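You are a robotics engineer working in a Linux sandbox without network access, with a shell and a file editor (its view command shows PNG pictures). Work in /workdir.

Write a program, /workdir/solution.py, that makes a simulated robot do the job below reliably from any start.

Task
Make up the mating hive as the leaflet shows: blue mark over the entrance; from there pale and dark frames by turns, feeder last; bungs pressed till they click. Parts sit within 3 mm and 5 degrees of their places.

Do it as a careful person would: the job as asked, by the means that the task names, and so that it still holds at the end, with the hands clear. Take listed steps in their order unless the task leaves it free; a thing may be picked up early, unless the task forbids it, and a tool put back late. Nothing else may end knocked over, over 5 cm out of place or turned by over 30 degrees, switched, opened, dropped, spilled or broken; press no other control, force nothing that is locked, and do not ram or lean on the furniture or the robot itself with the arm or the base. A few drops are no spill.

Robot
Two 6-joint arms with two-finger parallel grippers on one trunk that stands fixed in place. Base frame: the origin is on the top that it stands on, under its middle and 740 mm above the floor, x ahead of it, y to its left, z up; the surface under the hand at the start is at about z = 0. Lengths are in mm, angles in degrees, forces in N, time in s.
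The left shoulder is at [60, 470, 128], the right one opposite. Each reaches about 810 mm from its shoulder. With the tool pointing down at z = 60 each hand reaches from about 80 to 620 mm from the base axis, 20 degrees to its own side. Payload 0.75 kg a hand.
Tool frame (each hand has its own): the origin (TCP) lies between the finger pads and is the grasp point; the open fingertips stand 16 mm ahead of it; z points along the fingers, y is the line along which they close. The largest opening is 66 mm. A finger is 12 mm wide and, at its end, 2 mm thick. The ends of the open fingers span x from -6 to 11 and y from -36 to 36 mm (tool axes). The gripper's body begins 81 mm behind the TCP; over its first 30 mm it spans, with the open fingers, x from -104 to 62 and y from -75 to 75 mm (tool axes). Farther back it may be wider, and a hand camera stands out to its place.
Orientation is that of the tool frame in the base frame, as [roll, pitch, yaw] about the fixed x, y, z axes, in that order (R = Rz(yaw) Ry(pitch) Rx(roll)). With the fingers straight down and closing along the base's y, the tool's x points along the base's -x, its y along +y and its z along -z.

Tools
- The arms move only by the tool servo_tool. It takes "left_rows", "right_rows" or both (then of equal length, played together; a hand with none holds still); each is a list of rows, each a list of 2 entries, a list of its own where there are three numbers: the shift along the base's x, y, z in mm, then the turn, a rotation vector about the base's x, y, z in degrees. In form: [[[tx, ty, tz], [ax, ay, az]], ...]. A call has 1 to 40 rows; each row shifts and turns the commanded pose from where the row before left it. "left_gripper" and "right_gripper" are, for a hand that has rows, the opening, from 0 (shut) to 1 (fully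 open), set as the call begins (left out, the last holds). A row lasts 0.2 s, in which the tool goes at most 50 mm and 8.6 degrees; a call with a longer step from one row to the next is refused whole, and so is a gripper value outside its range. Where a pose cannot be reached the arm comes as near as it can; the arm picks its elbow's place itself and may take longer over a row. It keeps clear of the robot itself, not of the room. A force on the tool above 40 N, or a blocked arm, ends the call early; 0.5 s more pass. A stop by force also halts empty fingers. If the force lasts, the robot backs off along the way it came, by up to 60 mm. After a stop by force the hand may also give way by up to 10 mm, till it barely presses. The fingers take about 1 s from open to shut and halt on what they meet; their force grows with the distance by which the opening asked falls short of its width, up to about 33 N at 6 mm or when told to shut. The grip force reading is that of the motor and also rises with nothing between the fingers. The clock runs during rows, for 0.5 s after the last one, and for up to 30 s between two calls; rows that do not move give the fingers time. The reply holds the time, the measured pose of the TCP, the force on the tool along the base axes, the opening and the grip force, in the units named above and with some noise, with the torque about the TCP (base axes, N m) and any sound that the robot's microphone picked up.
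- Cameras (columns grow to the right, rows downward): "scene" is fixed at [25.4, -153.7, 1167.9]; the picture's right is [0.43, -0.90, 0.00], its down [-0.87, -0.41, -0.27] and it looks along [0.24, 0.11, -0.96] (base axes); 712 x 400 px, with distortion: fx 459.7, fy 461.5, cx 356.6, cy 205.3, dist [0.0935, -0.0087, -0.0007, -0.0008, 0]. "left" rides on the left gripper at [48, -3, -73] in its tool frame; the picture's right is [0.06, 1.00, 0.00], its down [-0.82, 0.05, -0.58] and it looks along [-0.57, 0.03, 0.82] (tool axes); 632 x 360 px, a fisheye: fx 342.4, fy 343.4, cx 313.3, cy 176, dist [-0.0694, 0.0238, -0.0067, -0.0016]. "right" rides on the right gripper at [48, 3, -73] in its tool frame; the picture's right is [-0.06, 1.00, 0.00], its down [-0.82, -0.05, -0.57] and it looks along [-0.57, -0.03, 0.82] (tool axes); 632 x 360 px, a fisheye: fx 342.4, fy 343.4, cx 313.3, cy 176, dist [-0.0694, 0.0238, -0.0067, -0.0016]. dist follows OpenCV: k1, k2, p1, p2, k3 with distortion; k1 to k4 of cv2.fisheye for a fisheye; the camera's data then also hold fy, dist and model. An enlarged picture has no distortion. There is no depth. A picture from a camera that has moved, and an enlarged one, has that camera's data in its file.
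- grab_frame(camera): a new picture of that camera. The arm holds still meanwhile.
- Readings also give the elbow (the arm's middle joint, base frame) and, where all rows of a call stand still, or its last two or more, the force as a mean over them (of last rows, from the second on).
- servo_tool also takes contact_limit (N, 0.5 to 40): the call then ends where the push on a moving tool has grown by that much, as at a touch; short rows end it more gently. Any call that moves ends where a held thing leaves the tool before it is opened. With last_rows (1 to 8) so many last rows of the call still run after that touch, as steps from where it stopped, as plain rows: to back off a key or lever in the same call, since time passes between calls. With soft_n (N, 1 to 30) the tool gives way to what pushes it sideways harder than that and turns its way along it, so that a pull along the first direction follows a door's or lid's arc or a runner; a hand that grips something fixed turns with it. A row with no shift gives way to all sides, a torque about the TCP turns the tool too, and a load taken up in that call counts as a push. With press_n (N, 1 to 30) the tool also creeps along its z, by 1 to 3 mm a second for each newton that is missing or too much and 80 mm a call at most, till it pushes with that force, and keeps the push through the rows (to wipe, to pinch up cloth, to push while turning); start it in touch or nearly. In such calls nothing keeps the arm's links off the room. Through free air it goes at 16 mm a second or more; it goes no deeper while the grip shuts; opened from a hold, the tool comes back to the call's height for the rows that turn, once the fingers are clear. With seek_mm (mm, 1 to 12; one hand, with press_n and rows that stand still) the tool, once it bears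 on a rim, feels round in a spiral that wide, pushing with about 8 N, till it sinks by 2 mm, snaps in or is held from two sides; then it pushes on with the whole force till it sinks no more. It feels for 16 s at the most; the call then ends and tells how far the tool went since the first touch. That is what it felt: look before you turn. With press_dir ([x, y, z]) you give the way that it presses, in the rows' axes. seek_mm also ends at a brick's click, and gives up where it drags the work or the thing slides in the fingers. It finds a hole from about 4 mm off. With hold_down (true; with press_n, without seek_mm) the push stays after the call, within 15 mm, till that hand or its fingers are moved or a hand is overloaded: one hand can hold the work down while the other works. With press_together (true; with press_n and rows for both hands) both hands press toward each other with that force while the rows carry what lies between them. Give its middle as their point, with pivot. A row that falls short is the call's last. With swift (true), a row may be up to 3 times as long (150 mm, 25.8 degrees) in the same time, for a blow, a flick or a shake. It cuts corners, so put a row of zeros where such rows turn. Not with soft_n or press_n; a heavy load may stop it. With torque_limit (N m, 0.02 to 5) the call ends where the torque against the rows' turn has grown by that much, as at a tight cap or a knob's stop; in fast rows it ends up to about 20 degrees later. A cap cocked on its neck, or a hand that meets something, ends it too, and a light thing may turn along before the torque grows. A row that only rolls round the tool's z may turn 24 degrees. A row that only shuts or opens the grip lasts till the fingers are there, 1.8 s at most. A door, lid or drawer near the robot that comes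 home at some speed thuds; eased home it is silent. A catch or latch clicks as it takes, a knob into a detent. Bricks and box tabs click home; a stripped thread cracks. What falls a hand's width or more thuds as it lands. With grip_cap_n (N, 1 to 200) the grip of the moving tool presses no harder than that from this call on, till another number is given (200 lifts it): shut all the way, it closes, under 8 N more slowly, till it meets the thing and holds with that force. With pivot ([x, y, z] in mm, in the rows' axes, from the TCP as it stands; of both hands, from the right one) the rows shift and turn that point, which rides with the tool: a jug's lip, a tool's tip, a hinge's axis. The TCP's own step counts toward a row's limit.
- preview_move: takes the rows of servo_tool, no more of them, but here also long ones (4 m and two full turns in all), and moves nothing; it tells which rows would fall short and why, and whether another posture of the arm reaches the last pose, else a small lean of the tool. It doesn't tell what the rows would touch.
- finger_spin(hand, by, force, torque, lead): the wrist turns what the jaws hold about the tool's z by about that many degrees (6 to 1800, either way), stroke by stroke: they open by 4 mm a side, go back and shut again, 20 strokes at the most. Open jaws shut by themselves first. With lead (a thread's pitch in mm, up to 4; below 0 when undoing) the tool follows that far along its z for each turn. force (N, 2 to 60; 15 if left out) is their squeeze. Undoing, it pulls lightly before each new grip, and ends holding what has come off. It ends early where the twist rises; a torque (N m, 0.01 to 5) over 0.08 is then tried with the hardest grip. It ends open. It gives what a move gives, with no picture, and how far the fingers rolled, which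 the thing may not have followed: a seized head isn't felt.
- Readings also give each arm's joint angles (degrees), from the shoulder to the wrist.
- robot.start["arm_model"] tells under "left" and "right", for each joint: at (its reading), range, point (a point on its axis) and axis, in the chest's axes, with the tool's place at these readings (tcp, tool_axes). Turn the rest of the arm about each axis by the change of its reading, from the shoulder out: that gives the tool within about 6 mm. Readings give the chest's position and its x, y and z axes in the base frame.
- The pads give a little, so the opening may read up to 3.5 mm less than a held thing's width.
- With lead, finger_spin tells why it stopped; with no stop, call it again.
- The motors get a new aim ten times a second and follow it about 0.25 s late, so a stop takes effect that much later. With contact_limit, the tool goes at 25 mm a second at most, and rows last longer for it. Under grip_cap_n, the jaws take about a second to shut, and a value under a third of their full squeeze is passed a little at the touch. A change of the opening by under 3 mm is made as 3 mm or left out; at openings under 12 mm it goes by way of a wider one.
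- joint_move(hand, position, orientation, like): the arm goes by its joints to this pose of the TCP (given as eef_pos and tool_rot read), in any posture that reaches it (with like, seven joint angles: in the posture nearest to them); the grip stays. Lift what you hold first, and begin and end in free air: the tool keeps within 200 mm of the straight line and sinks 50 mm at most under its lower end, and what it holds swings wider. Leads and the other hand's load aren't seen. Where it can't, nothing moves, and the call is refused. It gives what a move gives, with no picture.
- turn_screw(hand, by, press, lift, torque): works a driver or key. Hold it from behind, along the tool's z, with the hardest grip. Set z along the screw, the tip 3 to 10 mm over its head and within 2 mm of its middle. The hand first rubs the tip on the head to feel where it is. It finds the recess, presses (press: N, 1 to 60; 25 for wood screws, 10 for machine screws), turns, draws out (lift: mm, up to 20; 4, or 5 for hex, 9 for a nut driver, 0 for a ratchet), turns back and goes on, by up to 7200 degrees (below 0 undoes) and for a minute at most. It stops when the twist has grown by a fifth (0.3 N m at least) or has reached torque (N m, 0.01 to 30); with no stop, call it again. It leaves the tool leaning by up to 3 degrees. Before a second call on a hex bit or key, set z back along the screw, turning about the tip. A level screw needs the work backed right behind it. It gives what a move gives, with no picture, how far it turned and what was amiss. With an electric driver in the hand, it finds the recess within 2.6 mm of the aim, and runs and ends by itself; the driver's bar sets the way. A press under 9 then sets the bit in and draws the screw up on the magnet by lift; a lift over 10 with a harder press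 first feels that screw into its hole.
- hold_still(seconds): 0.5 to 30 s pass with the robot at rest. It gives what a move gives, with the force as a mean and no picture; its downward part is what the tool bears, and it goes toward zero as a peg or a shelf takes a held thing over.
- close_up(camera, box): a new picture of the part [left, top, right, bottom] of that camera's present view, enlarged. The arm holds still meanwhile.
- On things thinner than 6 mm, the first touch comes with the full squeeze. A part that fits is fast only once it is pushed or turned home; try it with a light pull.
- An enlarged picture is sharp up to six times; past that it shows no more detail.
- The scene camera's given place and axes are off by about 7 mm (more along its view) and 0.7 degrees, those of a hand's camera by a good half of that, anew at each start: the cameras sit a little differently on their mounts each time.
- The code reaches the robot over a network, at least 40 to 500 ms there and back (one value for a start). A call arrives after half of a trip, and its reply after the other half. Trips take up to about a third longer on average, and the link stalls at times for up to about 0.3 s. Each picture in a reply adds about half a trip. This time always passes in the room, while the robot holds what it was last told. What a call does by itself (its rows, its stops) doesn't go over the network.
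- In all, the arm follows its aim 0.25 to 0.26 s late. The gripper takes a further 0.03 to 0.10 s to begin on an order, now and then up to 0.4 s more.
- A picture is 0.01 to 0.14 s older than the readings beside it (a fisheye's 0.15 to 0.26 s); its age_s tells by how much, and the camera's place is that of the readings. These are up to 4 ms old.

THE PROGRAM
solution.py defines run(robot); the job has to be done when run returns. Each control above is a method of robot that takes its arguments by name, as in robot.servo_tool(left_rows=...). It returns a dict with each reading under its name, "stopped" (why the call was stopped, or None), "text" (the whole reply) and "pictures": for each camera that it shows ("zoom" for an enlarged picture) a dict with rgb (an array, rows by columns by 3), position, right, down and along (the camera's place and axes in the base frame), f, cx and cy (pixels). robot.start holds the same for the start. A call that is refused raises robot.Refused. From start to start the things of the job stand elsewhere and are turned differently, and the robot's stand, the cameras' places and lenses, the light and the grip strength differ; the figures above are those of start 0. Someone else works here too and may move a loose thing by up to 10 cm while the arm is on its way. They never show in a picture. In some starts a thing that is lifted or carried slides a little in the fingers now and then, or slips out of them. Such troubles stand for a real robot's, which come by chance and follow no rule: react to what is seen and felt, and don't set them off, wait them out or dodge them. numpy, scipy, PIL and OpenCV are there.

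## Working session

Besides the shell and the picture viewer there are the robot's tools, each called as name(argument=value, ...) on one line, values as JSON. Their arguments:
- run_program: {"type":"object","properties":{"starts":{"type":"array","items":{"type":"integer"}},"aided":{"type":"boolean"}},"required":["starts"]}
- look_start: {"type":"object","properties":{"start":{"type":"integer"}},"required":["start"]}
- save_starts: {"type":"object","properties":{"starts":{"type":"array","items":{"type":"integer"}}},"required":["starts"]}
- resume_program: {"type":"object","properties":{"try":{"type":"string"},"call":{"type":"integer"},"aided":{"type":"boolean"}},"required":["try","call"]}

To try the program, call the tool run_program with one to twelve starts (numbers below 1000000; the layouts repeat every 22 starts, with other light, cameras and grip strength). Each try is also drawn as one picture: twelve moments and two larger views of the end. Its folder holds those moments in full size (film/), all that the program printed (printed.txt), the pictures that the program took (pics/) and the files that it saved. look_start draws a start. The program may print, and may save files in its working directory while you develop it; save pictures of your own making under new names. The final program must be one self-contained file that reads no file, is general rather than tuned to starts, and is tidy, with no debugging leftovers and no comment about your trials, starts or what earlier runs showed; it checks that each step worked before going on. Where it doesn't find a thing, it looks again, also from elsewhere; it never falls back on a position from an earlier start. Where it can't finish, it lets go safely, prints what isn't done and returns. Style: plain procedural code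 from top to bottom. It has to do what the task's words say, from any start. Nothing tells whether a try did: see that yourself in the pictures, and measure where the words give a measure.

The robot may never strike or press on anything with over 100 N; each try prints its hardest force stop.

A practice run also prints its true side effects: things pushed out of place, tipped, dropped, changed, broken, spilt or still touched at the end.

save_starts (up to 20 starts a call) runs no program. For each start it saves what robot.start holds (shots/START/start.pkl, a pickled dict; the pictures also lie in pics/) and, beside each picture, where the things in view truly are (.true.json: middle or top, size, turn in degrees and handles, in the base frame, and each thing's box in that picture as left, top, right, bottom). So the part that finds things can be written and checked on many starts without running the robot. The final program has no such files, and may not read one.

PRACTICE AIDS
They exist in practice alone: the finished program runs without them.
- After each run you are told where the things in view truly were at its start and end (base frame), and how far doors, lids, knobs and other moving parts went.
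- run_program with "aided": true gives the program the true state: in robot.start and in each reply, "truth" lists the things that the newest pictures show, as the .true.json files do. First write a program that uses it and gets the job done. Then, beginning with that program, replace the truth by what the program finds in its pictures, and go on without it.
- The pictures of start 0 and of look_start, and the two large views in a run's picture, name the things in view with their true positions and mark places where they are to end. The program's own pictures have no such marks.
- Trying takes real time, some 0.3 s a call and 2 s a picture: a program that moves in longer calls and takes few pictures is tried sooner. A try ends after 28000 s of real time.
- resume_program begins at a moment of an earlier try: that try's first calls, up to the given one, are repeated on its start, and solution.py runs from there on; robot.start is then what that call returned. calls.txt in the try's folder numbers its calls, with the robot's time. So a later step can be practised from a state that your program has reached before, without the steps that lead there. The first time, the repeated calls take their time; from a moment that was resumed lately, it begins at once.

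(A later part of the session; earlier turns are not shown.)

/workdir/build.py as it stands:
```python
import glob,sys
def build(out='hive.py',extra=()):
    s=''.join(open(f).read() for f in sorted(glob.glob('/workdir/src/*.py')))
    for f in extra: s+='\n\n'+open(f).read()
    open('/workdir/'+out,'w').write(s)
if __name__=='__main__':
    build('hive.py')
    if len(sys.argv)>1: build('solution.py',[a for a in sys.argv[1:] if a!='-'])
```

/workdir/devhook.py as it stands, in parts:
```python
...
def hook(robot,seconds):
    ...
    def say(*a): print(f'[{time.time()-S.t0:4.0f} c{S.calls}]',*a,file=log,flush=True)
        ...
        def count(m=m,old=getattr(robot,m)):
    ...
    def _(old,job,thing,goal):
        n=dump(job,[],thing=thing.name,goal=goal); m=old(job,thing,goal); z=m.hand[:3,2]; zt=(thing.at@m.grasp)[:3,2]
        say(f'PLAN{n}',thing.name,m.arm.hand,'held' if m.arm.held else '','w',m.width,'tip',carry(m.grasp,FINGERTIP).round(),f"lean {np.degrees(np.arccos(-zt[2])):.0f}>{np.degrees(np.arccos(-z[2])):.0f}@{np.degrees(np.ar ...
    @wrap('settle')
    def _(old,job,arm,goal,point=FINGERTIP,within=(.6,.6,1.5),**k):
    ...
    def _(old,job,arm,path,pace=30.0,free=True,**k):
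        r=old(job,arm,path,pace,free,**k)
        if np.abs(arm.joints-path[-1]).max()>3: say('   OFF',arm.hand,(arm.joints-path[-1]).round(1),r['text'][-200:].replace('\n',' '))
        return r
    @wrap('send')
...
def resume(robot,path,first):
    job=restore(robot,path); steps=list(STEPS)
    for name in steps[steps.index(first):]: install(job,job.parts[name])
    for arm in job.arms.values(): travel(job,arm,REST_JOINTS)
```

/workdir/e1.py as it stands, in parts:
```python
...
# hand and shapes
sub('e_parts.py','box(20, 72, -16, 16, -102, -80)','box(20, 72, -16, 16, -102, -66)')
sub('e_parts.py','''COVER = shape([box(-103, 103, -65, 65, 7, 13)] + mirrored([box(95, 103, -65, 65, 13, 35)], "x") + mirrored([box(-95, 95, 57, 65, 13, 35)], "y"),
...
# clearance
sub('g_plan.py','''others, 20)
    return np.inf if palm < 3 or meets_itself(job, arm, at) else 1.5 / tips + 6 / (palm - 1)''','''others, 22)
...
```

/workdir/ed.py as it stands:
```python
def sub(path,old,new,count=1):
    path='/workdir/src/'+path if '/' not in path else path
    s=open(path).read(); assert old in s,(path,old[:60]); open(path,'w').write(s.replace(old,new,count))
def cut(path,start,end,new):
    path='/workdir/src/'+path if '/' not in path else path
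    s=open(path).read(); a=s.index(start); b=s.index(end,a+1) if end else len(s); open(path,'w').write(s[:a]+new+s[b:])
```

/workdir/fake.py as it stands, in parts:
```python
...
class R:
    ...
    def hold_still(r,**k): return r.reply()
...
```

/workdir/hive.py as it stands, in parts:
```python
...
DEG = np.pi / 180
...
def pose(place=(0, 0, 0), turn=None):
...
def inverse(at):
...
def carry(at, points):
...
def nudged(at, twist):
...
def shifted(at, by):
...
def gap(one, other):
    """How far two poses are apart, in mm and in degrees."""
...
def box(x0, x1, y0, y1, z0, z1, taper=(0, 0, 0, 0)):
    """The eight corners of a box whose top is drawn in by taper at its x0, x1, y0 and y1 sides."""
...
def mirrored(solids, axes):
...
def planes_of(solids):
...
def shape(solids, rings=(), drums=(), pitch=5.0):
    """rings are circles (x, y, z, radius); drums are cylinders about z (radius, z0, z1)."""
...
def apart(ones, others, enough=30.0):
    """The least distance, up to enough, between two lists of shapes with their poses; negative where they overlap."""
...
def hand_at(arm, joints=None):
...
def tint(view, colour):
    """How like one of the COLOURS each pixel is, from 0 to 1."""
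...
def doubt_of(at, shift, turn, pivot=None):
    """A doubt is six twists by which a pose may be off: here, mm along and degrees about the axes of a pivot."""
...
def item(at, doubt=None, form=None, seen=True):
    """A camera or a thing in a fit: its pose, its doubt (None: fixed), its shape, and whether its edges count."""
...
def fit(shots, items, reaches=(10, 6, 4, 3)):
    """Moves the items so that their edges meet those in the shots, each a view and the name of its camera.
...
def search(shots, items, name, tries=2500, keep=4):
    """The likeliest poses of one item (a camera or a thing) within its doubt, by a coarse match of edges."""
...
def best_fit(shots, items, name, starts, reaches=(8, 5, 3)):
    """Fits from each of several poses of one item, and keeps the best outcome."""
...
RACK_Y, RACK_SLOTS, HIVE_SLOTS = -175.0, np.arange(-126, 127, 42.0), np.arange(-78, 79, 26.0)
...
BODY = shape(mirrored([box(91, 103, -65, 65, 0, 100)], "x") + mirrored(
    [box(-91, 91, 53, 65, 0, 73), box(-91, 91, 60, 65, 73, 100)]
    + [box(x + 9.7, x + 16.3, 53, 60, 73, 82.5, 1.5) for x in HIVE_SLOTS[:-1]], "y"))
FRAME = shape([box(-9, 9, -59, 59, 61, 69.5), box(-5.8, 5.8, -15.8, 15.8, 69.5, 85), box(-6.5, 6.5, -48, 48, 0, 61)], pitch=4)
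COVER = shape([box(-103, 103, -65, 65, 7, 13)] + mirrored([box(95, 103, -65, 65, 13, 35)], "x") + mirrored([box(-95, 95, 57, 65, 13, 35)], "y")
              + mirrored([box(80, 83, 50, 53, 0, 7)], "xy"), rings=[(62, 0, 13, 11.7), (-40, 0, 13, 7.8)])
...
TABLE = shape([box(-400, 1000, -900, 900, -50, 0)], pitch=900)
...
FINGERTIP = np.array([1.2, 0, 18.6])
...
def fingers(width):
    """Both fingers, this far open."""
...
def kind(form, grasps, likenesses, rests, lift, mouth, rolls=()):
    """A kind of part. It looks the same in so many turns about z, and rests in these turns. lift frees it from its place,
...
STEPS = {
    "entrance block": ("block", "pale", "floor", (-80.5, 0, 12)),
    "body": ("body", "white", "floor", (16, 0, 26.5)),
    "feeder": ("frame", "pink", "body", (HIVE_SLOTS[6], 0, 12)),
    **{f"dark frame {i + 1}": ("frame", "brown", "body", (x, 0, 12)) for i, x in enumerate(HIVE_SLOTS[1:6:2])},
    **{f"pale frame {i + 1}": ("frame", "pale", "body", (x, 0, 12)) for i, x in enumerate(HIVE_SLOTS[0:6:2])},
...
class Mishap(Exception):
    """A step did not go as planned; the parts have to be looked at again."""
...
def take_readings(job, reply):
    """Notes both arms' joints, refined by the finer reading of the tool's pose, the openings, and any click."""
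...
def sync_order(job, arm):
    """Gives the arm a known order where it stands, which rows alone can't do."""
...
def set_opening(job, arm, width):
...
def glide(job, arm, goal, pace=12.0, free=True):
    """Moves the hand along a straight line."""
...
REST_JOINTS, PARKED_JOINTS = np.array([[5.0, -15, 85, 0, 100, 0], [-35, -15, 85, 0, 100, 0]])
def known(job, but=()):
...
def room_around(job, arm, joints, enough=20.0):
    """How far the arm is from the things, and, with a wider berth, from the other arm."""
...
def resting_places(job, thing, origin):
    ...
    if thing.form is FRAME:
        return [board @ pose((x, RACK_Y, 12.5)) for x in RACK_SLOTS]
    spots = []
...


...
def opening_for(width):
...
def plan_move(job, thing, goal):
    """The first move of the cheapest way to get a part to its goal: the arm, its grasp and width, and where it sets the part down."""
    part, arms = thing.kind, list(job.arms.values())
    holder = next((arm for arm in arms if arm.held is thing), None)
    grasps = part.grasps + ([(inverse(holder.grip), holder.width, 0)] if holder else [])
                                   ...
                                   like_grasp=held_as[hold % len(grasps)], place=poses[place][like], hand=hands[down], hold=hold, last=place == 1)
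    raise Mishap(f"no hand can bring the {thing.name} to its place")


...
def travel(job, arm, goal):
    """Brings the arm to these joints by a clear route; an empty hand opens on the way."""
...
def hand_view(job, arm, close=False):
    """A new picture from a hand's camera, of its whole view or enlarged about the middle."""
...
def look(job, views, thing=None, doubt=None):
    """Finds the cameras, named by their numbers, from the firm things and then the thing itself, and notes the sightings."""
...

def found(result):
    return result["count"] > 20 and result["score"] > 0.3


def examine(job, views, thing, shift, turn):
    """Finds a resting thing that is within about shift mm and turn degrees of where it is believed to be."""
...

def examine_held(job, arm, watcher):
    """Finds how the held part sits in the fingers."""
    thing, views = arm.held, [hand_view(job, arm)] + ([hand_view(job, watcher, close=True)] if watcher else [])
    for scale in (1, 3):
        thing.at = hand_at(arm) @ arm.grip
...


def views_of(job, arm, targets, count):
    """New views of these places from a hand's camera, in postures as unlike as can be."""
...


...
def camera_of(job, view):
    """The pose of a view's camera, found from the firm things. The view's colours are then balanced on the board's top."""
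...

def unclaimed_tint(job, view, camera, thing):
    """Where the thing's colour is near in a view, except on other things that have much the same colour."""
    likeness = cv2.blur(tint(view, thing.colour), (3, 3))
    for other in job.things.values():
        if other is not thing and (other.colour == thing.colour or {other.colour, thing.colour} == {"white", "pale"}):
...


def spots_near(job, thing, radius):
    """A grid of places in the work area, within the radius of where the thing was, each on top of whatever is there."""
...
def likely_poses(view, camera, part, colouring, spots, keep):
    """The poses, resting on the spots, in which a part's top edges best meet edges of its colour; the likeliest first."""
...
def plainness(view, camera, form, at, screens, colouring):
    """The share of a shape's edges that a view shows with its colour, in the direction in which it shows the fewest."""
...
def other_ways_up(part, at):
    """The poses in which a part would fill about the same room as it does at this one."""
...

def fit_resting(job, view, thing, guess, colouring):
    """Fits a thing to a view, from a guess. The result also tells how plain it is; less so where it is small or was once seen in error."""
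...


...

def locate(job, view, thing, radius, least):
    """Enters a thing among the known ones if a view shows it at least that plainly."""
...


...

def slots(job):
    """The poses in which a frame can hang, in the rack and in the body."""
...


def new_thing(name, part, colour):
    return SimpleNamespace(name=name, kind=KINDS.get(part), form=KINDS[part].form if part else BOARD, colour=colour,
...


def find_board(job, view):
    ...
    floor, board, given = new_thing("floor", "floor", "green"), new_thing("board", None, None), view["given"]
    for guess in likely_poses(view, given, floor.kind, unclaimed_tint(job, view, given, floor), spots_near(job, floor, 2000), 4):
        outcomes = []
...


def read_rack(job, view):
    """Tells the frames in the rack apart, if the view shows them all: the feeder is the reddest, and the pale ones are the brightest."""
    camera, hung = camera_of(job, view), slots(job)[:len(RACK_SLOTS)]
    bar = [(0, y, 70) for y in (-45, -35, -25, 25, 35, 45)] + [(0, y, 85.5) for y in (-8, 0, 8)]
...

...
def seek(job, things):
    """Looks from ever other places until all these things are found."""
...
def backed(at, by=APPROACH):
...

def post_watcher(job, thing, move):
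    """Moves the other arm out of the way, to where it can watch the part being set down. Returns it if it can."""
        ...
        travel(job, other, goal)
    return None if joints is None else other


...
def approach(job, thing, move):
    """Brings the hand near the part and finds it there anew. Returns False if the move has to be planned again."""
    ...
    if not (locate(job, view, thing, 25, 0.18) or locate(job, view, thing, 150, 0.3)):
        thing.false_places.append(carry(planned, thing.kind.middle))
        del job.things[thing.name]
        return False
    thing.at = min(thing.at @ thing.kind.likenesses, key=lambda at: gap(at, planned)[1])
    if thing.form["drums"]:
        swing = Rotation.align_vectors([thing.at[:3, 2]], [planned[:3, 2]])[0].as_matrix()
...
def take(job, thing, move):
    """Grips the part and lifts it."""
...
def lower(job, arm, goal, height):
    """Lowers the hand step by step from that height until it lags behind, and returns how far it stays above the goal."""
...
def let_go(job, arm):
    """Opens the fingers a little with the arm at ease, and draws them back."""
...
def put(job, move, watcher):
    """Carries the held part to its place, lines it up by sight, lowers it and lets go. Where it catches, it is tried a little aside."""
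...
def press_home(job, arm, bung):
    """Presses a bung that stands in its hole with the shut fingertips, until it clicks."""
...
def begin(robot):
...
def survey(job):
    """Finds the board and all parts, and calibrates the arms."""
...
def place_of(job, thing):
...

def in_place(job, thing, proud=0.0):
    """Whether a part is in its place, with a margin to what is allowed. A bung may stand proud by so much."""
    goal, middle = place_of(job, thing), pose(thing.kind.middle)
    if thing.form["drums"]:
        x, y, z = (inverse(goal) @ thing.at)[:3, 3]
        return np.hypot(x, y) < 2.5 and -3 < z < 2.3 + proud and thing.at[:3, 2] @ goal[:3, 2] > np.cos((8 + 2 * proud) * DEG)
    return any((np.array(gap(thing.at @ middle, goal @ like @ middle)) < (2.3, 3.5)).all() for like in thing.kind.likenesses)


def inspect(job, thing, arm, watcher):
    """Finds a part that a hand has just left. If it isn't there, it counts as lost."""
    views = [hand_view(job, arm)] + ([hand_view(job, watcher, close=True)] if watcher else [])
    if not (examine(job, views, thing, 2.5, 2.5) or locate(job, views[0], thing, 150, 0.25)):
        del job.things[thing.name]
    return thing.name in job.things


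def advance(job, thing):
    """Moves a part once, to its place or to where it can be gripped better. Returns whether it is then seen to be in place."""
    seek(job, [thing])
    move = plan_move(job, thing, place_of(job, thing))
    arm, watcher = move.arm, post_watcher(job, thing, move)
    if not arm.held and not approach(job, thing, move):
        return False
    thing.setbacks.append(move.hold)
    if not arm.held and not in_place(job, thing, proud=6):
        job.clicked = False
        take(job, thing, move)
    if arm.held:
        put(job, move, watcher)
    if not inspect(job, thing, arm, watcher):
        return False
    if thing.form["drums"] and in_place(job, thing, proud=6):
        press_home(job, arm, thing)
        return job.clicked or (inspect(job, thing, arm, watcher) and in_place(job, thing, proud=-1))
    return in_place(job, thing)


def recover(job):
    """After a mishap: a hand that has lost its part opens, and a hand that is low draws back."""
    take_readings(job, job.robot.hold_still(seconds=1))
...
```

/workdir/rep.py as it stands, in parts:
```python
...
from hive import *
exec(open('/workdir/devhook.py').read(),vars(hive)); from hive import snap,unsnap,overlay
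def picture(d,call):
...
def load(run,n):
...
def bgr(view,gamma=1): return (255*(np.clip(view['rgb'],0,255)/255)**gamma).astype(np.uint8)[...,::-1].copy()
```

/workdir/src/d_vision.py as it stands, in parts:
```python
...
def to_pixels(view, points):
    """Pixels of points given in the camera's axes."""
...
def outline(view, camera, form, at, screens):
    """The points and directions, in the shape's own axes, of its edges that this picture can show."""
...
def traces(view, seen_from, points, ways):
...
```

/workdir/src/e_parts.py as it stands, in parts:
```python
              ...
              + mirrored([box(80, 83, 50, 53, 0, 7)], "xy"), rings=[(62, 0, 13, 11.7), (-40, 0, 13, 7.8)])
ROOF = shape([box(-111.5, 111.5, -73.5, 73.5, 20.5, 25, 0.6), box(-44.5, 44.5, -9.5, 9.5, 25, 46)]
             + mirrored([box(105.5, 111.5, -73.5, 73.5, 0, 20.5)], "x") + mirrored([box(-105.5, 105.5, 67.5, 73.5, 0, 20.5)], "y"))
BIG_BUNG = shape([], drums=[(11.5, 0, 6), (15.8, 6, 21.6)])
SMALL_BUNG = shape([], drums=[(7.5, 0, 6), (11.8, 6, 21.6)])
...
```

```bash
cd /workdir && cat > e2.py <<'E'
from ed import *
sub('i_survey.py','''def unclaimed_tint(job, view, camera, thing):
    """Where the thing's colour is near in a view, except on other things that have much the same colour."""
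    likeness = cv2.blur(tint(view, thing.colour), (3, 3))
    for other in job.things.values():''','''def colouring_of(view, camera, thing, others=()):
    """Where the thing's colour is near in a view, except on those of the other things that have much the same colour."""
    likeness = cv2.blur(tint(view, thing.colour), (3, 3))
    for other in others:''')
sub('i_survey.py','unclaimed_tint(job, view, given, floor)','colouring_of(view, given, floor)')
cut('i_survey.py','def fit_resting','def locate','''def levelled(job, part, at):
    """The pose turned about its middle, so that the part would lie firmly on the table, on the board or across its edge."""
    middle = pose(carry(at, part.middle))
    for _ in range(2):
        points = carry(at, part.form["hull"])
        ground = 9 * (np.abs(carry(inverse(job.things["board"].at), points)[:, :2]) < (158, 438)).all(1)
        x, y, z = (points - middle[:3, 3]).T
        lowest = linprog([1, 0, 0], -np.c_[np.ones(len(x)), y, -x], z - ground, bounds=[(None, None), (-0.3, 0.3), (-0.3, 0.3)])
        at = nudged(middle, np.r_[0, 0, 0, lowest.x[1:], 0]) @ inverse(middle) @ at
    return at


def fit_resting(job, view, thing, guess, colouring):
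    """Fits a thing to a view, from a guess; lying firmly, unless it clearly leans.

    The result also tells how plain it is; less so where it is small or was once seen in error."""
    camera, part, form, tilt = view["camera"], thing.kind, thing.form, 20 if thing.form["drums"] else 5
    items = {0: item(camera), **{name: item(other.at, None, other.form, False) for name, other in job.things.items()}}
    items[thing.name] = result = item(guess, doubt_of(guess, (5, 5, 3), (tilt, tilt, 3), pose(carry(guess, part.middle))), form)
    best_fit([(view, 0)], items, thing.name, [guess] + search([(view, 0)], items, thing.name, 600, 1), (8, 5, 3, 2))
    if result["score"] > 0.25:
        level = levelled(job, part, result["at"])
        items[thing.name] = item(level, doubt_of(level, (3, 3, 2), (0.3, 0.3, 3), pose(carry(level, part.middle))), form)
        fit([(view, 0)], items, (4, 3, 2))
        result = items[thing.name] if items[thing.name]["score"] > result["score"] - 0.08 else result
    screens, middle = known(job, but=[thing.name]), carry(result["at"], part.middle)
    plain = plainness(view, camera, form, result["at"], screens, colouring) * (apart([(form, result["at"])], screens + [(TABLE, np.eye(4))], 0) > -10)
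    plain /= max(1, np.linalg.norm(middle - camera[:3, 3]) / view["f"]) ** 0.6
    return dict(result, colouring=colouring, plain=plain * 0.6 ** sum(np.linalg.norm(middle - place) < 20 for place in thing.false_places))


def plainest(job, view, thing, radius):
    """The best fit of a resting thing to a view, within the radius of where it was; of two alike, the one that is still there."""
    camera, part = camera_of(job, view), thing.kind
    colouring, unclaimed = colouring_of(view, camera, thing), colouring_of(view, camera, thing, job.things.values())
    expected = [] if thing.at is None else [thing.at]
    expected += [at for at in free_slots(job, thing) if thing.at is None or 3 < gap(at, thing.at)[0] < radius]
    guesses = likely_poses(view, camera, part, unclaimed, spots_near(job, thing, radius), 2 if radius < 100 else 4)
    results = [fit_resting(job, view, thing, at, colouring) for at in expected] + [fit_resting(job, view, thing, at, unclaimed) for at in guesses]

    def preference(result):
        moved = np.inf if thing.at is None else np.linalg.norm(carry(result["at"], part.middle) - carry(thing.at, part.middle))
        return result["plain"] * (1 + 0.4 * np.exp(-(moved / 10) ** 2))

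    best = max(results, key=preference, default={"plain": 0})
    if best["plain"] < 0.1:
        return best
    results = [best] + [fit_resting(job, view, thing, option, best["colouring"]) for option in other_ways_up(part, best["at"])[1:]]
    return max(results, key=lambda result: (result["score"] - 0.22) * result["count"] * (result["plain"] > 0.5 * best["plain"]))


''')
cut('i_survey.py','def slots(job)','def new_thing','''def rack_slots(job):
    return [job.things["board"].at @ pose((x, RACK_Y, 12.5)) for x in RACK_SLOTS]


def free_slots(job, thing):
    """The poses in which a frame can hang, in the rack and in the body, where no other one does. Other parts have none."""
    hung = rack_slots(job) + [job.things["body"].at @ pose((x, 0, 12)) for x in HIVE_SLOTS if job.parts["body"].firm]
    taken = [at for form, at in known(job, but=[thing.name]) if form is FRAME]
    return [at for at in hung if thing.form is FRAME and all(gap(at, other)[0] > 12 for other in taken)]


''')
sub('i_survey.py','slots(job)[:len(RACK_SLOTS)]','rack_slots(job)')
sub('g_plan.py','return [board @ pose((x, RACK_Y, 12.5)) for x in RACK_SLOTS]','return rack_slots(job)')
# examine returns its score
cut('h_look.py','def found','def views_of','''def examine(job, views, thing, shift, turn, pivot=None):
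    """Finds a thing that is within about shift mm and turn degrees of where it is believed to be. Returns how well it fits, or 0."""
    pivot = pose(carry(thing.at, thing.kind.middle)) if pivot is None else pivot
    result = look(job, views, thing, doubt_of(thing.at, shift, turn, pivot))[thing.name]
    if result["count"] < 20 or result["score"] < 0.3:
        return 0
    thing.at = result["at"]
    return result["score"]


def two_views(job, arm, watcher):
    return [hand_view(job, arm)] + ([hand_view(job, watcher, close=True)] if watcher else [])


def examine_held(job, arm, watcher):
    """Finds how the held part sits in the fingers."""
    thing, views = arm.held, two_views(job, arm, watcher)
    for scale in (1, 3):
        thing.at = hand_at(arm) @ arm.grip
        if examine(job, views, thing, np.multiply((2.5, 1.5, 2.5), scale), np.multiply((3, 4, 3), scale), hand_at(arm) @ pose(FINGERTIP)):
            arm.grip = inverse(hand_at(arm)) @ thing.at
            return


''')
sub('j_work.py','''    examine_held(job, arm, watcher)
''','''    examine_held(job, arm, watcher)
    if max(gap(move.place @ inverse(arm.grip), move.hand)) > 9:
        raise Mishap(f"the {arm.held.name} has slid in the fingers")
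''')
sub('j_work.py','''        thing.false_places.append(carry(planned, thing.kind.middle))
        del job.things[thing.name]
        return False
    thing.at = min(thing.at @ thing.kind.likenesses, key=lambda at: gap(at, planned)[1])
''','''        distrust(job, thing)
        return False
    thing.at = turned_like(thing.kind, thing.at, planned)
''')
sub('j_work.py','''def post_watcher''','''def turned_like(part, at, other):
    """Of the poses in which a part looks as it does at this one, the nearest to another."""
    return min(at @ part.likenesses, key=lambda alike: gap(alike, other)[1])


def distrust(job, thing):
    """Has a part looked for again, as it may have been seen in error."""
    thing.false_places.append(carry(thing.at, thing.kind.middle))
    del job.things[thing.name]


def post_watcher''')
cut('k_job.py','def in_place','XXXX' and None,'''def in_place(job, thing, proud=0.0):
    """Whether a part is in its place. A bung may stand proud by so much."""
    goal, middle = turned_like(thing.kind, place_of(job, thing), thing.at), pose(thing.kind.middle)
    if thing.form["drums"]:
        x, y, z = (inverse(goal) @ thing.at)[:3, 3]
        return np.hypot(x, y) < 2.5 and -3 < z < 2.3 + proud and thing.at[:3, 2] @ goal[:3, 2] > np.cos((8 + 2 * proud) * DEG)
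    shift, turn = gap(thing.at @ middle, goal @ middle)
    return shift < 2.6 and turn < 4


def inspect(job, thing, arm, watcher):
    """Finds a part that a hand has just left; seated, unless another pose fits clearly better. If it isn't there, it counts as lost."""
    views = two_views(job, arm, watcher)
    score = examine(job, views, thing, 2.5, 2.5)
    if not (score or locate(job, views[0], thing, 150, 0.25)):
        del job.things[thing.name]
        return False
    loose, seat = thing.at, turned_like(thing.kind, place_of(job, thing), thing.at)
    if score and not thing.form["drums"] and max(gap(loose, seat)) < 7:
        thing.at = seat
        if examine(job, views, thing, (0.6, 0.6, 0.3), (0.2, 0.2, 0.5)) < score - 0.08:
            thing.at = loose
    return True


def advance(job, thing):
    """Moves a part once, to its place or to where it can be gripped better. Returns whether it is then seen to be in place."""
    seek(job, [thing])
    move = plan_move(job, thing, place_of(job, thing))
    if not move:
        if not any(arm.held for arm in job.arms.values()):
            distrust(job, thing)
        raise Mishap(f"no hand can bring the {thing.name} to its place")
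    arm, watcher = move.arm, post_watcher(job, thing, move)
    if not arm.held and not approach(job, thing, move):
        return False
    thing.setbacks.append(move.hold)
    if not arm.held and not in_place(job, thing, proud=6):
        job.clicked = False
        take(job, thing, move)
    if arm.held:
        put(job, move, watcher)
    if not inspect(job, thing, arm, watcher):
        return False
    if thing.form["drums"] and in_place(job, thing, proud=6):
        press_home(job, arm, thing)
        return job.clicked or (inspect(job, thing, arm, watcher) and in_place(job, thing, proud=-1))
    return in_place(job, thing)


def recover(job):
    """After a mishap: a part that has left the fingers counts as lost, and a hand that is near something draws back."""
    take_readings(job, job.robot.hold_still(seconds=1))
    for arm in job.arms.values():
        if arm.held and arm.width < arm.held_width / 2:
            job.things.pop(arm.held.name).at = hand_at(arm) @ arm.grip
            arm.held = None
        with suppress(Mishap, job.robot.Refused):
            if room_around(job, arm, arm.joints) < 15:
                if not arm.held:
                    set_opening(job, arm, opening_for(max(arm.width, 20)))
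                glide(job, arm, shifted(hand_at(arm), (0, 0, arm.held.kind.lift)) if arm.held else backed(hand_at(arm), 40), free=False)
            sync_order(job, arm)


def install(job, thing):
    """Brings one part to its place, trying again after whatever goes wrong on the way."""
    job.clicked, troubles = False, []
    for _ in range(16):
        try:
            if advance(job, thing):
                thing.firm = thing.form is BODY or thing.form is COVER
                return
        except (Mishap, job.robot.Refused) as mishap:
            troubles.append(str(mishap))
            recover(job)
            if troubles.count(str(mishap)) > 3:
                raise
    raise Mishap(f"the {thing.name} doesn't come to sit in its place")


def stand_down(job):
    """Sets down whatever a hand still holds, where it came from or else right below, and brings both arms to rest."""
    for arm in job.arms.values():
        with suppress(Mishap, job.robot.Refused):
            move = arm.held and plan_move(job, arm.held, arm.held.home)
            if move:
                put(job, move, None)
        with suppress(Mishap, job.robot.Refused):
            if arm.held:
                height = carry(hand_at(arm) @ arm.grip, arm.held.form["corners"])[:, 2].min()
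                lower(job, arm, shifted(hand_at(arm), (0, 0, -height)), height)
                let_go(job, arm)
    for arm in job.arms.values():
        with suppress(Mishap, job.robot.Refused):
            travel(job, arm, REST_JOINTS)


def run(robot):
    job, steps = begin(robot), list(STEPS)
    try:
        survey(job)
        while steps:
            install(job, job.parts[steps[0]])
            steps.pop(0)
    except (Mishap, robot.Refused) as mishap:
        print(f"Not done: {', '.join(steps)} ({mishap}).")
    stand_down(job)
''')
sub('g_plan.py','''    raise Mishap(f"no hand can bring the {thing.name} to its place")
''','''    return None
''')
sub('g_plan.py','its grasp and width, and where it sets the part down."""','its grasp and width, and where it sets the part down.\n\n    None if there is no way."""')
sub('/workdir/devhook.py',"m=old(job,thing,goal); z=","m=old(job,thing,goal)\n        if not m: say(f'PLAN{n}',thing.name,'none'); return m\n        z=")
sub('/workdir/devhook.py',"""    for arm in job.arms.values(): travel(job,arm,REST_JOINTS)""","    stand_down(job)")
sub('/workdir/devhook.py',"""(arm.joints-path[-1]).round(1),r['text'][-200:].replace('\\n',' '))""","(arm.joints-path[-1]).round(1))")
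E
python3 e2.py && python3 build.py && python3 undef.py hive.py | grep -v "unused local" ; cat > t31.py <<'E'
# replay the close locate() calls of a run
from rep import *
import sys,time
np.set_printoptions(suppress=True)
for run in sys.argv[1:]:
    log={l.split('locate')[1].split()[0]:l for l in open(glob.glob(f'runs/{run}*')[0]+'/log.txt') if ' locate' in l and l.split('locate')[1][0].isdigit()}
    for n,l in list(log.items()):
        w=l.split('locate')[1].split()
        if w[1]=='s' or ' inf ' in l: continue
        job,views,thing,st=load(run,int(n)); t=time.time(); at=thing.at
        b=plainest(job,views[0],thing,st['radius']); out=''
        if 'at' in b: m=carry(b['at'],thing.kind.middle); out=f"{b['count']}/{b['score']:.2f} mid{m.round(1)} up{b['at'][2,:3].round(2)}"
        print(n,thing.name,st['radius'],'OLD',l.split('plain')[1].split('yaw')[0].strip(),'NEW',f"{b['plain']:.2f}",out,round(time.time()-t,1))
E
timeout 500 python3 t31.py 021_start4 021_start0
```

```text
unused globals ['run']
21 entrance block 25 OLD 0.64 126/0.88 mid[238.1 128.3  15.5] up[ 0.09 -0.02  1.  ] NEW 0.64 123/0.88 mid[238.1 128.3  15.5] up[ 0.08 -0.02  1.  ] 0.6
24 entrance block 25 OLD 0.55 69/0.88 mid[237.8 127.   15.1] up[0.06 0.03 1.  ] NEW 0.55 57/0.87 mid[238.  127.1  15. ] up[0.09 0.02 1.  ] 0.4
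29 entrance block 25 OLD 0.64 92/0.92 mid[283.1 -45.4  27.7] up[ 0.05 -0.01  1.  ] NEW 0.64 87/0.85 mid[282.8 -45.6  27.5] up[ 0. -0.  1.] 0.5
32 entrance block 25 OLD 0.62 90/0.92 mid[282.8 -31.4  28. ] up[ 0.03 -0.03  1.  ] NEW 0.61 102/0.90 mid[282.8 -45.9  28.1] up[0. 0. 1.] 0.7
35 entrance block 25 OLD 0.62 89/0.94 mid[282.5 -46.1  28.9] up[ 0.01 -0.02  1.  ] NEW 0.59 59/0.91 mid[282.6 -31.7  28.4] up[ 0.03 -0.04  1.  ] 0.6
38 entrance block 25 OLD 0.62 69/0.92 mid[282.5 -45.8  28.6] up[ 0.   -0.02  1.  ] NEW 0.62 68/0.92 mid[282.5 -46.3  28.3] up[-0. -0.  1.] 0.5
42 body 25 OLD 0.34 346/0.52 mid[392.9 129.4  59.9] up[0. 0. 1.] NEW 0.34 347/0.52 mid[392.9 129.5  60. ] up[-0. -0.  1.] 0.5
47 feeder 25 OLD 0.46 173/0.62 mid[ 365.2 -220.2   54.1] up[-0.03  0.02  1.  ] NEW 0.45 169/0.58 mid[ 365.4 -220.6   54.3] up[-0.02  0.    1.  ] 0.3
53 dark frame 1 25 OLD 0.46 102/0.57 mid[ 239.2 -221.7   55.8] up[-0.04  0.02  1.  ] NEW 0.43 90/0.59 mid[ 240.3 -222.6   54.4] up[-0.  0.  1.] 0.3
59 dark frame 2 25 OLD 0.53 129/0.64 mid[ 324.9 -221.9   53.7] up[0.01 0.   1.  ] NEW 0.56 129/0.64 mid[ 324.6 -221.9   53.9] up[0. 0. 1.] 0.3
65 dark frame 3 25 OLD 0.57 146/0.65 mid[ 450.2 -220.3   55.2] up[-0. -0.  1.] NEW 0.57 147/0.64 mid[ 450.1 -220.3   55.4] up[-0. -0.  1.] 0.3
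72 pale frame 1 25 OLD 0.30 152/0.66 mid[ 282.1 -221.7   54.4] up[0. 0. 1.] NEW 0.30 152/0.66 mid[ 282.1 -221.7   54.5] up[0. 0. 1.] 0.3
78 pale frame 2 25 OLD 0.53 90/0.78 mid[ 409.  -220.5   54.4] up[0.02 0.01 1.  ] NEW 0.52 90/0.75 mid[ 408.4 -220.6   54.6] up[0. 0. 1.] 0.3
84 pale frame 3 25 OLD 0.56 129/0.73 mid[ 493.3 -220.2   54.3] up[0.03 0.01 1.  ] NEW 0.55 153/0.67 mid[ 492.7 -220.3   54.1] up[0. 0. 1.] 0.4
90 inner cover 25 OLD 0.59 159/0.83 mid[394.2 341.6  31.4] up[0. 0. 1.] NEW 0.59 158/0.83 mid[394.2 341.7  27.9] up[0. 0. 1.] 0.5
95 yellow bung 25 OLD 0.74 45/0.83 mid[185.8 283.6  10.7] up[-0.    0.01  1.  ] NEW 0.74 46/0.83 mid[185.9 283.5  10.8] up[-0.  0.  1.] 0.5
100 red bung 25 OLD 0.65 56/0.78 mid[212.5 386.3  19.7] up[ 0.01 -0.03  1.  ] NEW 0.64 56/0.78 mid[212.4 386.2  19.7] up[-0.01 -0.03  1.  ] 0.4
105 roof 25 OLD 0.80 93/0.84 mid[ 354.7 -430.4   33.2] up[ 0.   -0.01  1.  ] NEW 0.00 93/0.82 mid[ 354.8 -430.4   32.9] up[ 0. -0.  1.] 0.2
110 roof 25 OLD 0.00 93/0.82 mid[377.8 -46.9 167.8] up[-0.01  0.    1.  ] NEW 0.00 93/0.80 mid[377.9 -46.9 167.3] up[-0.  0.  1.] 0.2
111 roof 150 OLD 0.00 93/0.82 mid[377.8 -46.9 167.8] up[-0.01  0.    1.  ] NEW 0.00 93/0.80 mid[377.9 -46.9 167.3] up[-0.  0.  1.] 0.4
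150 roof 25 OLD 0.00 72/0.03 mid[ 519.4 -208.8   32.9] up[ 0.   -0.01  1.  ] NEW 0.00 72/0.04 mid[ 519.5 -208.6   33. ] up[ 0.01 -0.01  1.  ] 0.1
151 roof 150 OLD 0.00 72/0.03 mid[ 519.4 -208.8   32.9] up[ 0.   -0.01  1.  ] NEW 0.00 112/0.19 mid[ 485.1 -124.6   30.4] up[-0.  0.  1.] 0.2
21 entrance block 25 OLD 0.80 100/0.89 mid[218.8 176.6  15.4] up[ 0.03 -0.13  0.99] NEW 0.76 145/0.88 mid[218.8 176.4  15.5] up[ 0.   -0.14  0.99] 0.6
24 entrance block 25 OLD 0.64 117/0.87 mid[220.8 175.3  17.1] up[ 0.01 -0.03  1.  ] NEW 0.63 112/0.86 mid[219.  175.9  16.3] up[ 0.   -0.14  0.99] 0.6
34 entrance block 25 OLD 0.66 79/0.91 mid[166.8 -47.1   8.3] up[-0.01  0.    1.  ] NEW 0.66 78/0.91 mid[166.5 -47.3   8.7] up[-0. -0.  1.] 0.5
39 body 25 OLD 0.36 316/0.53 mid[413.1 130.3  59.4] up[0. 0. 1.] NEW 0.35 316/0.52 mid[413.  130.3  59.5] up[0. 0. 1.] 0.6
44 feeder 25 OLD 0.39 154/0.63 mid[ 388.1 -219.9   54. ] up[-0.02  0.03  1.  ] NEW 0.40 153/0.59 mid[ 388.1 -220.3   54.8] up[-0.01  0.    1.  ] 0.3
50 dark frame 1 25 OLD 0.46 129/0.55 mid[ 260.3 -221.6   55.4] up[-0.04  0.02  1.  ] NEW 0.44 130/0.51 mid[ 261.3 -221.7   55.7] up[0. 0. 1.] 0.3
56 dark frame 2 25 OLD 0.53 90/0.61 mid[ 345.6 -220.6   56.3] up[ 0.02 -0.01  1.  ] NEW 0.53 90/0.59 mid[ 344.9 -220.6   56.4] up[ 0. -0.  1.] 0.3
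62 dark frame 3 25 OLD 0.42 144/0.56 mid[ 471.3 -220.    55.1] up[ 0. -0.  1.] NEW 0.35 151/0.73 mid[ 474.7 -222.    50.6] up[ 0.09 -0.04  0.99] 0.3
68 pale frame 1 25 OLD 0.25 157/0.62 mid[ 303.5 -221.6   54.8] up[ 0.01 -0.02  1.  ] NEW 0.25 159/0.60 mid[ 303.4 -221.4   54.9] up[ 0. -0.  1.] 0.3
74 pale frame 1 25 OLD 0.02 151/0.17 mid[305.4 -37.4 178. ] up[ 0.01 -0.03  1.  ] NEW 0.06 56/0.43 mid[330.3 -45.8  68.9] up[0. 0. 1.] 0.4
75 pale frame 1 150 OLD 0.07 102/0.10 mid[ 352.  -169.    50.5] up[ 0.03 -0.01  1.  ] NEW 0.09 196/0.35 mid[444.9 -38.8 144.4] up[-1.    0.    0.03] 1.1
```

```bash
cd /workdir && cat > e3.py <<'E'
from ed import *
cut('e_parts.py','ROOF = shape','BIG_BUNG =','''ROOF_HANDLE = box(-44.5, 44.5, -9.5, 9.5, 25, 46)
ROOF = dict(shape([box(-111.5, 111.5, -73.5, 73.5, 0, 25, 0.8), ROOF_HANDLE]), planes=planes_of(
    [box(-111, 111, -73, 73, 21, 25), ROOF_HANDLE] + mirrored([box(106, 111, -73, 73, 0, 21)], "x") + mirrored([box(-106, 106, 68, 73, 0, 21)], "y")))
''')
E
python3 e3.py; python3 build.py; cat > t32.py <<'E'
from rep import *
ims=[]
def crop(im,v,cam,at,pad=25,size=(750,500)):
    p=to_pixels(v,carry(inverse(cam)@at,FRAME['corners'])); lo=np.maximum(p.min(0)-pad,0).astype(int); hi=np.minimum(p.max(0)+pad,v['size']).astype(int)
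    s=min(size[0]/(hi-lo)[0],size[1]/(hi-lo)[1]); big=cv2.resize(im[lo[1]:hi[1],lo[0]:hi[0]],None,fx=s,fy=s,interpolation=cv2.INTER_CUBIC)
    out=np.zeros((size[1],size[0],3),np.uint8); out[:big.shape[0],:big.shape[1]]=big[:size[1],:size[0]]; return out,lo,s
def show(job,v,cam,thing,at):
    out,lo,s=crop(bgr(v,.8),v,cam,at)
    p,w=outline(v,cam,FRAME,at,known(job,but=[thing.name]))
    for q in traces(v,inverse(cam)@at,p,w)[0]: cv2.circle(out,tuple(np.round(((q-lo+.5)*s-.5)*16).astype(int)),24,(255,0,255),-1,cv2.LINE_AA,4)
    ims.append(out)
job,views,thing,st=load('021_start0',62); v=views[0]; show(job,v,v['camera'],thing,thing.at); show(job,v,v['camera'],thing,plainest(job,v,thing,25)['at'])
for n in (54,):
    job,views,thing,st=load('021_start4',n); it=look(job,views,thing,st['doubt'])
    for i,v in enumerate(views): show(job,v,it[i]['at'],thing,it[thing.name]['at'])
job,views,thing,st=load('021_start4',56); it=look(job,views,thing,st['doubt'])
for i,v in enumerate(views): show(job,v,it[i]['at'],thing,it[thing.name]['at'])
cv2.imwrite('v/a.png',np.vstack([np.hstack(ims[i:i+2]) for i in (0,2,4)]))
E
timeout 100 python3 t32.py
```

```text
(no output)
```

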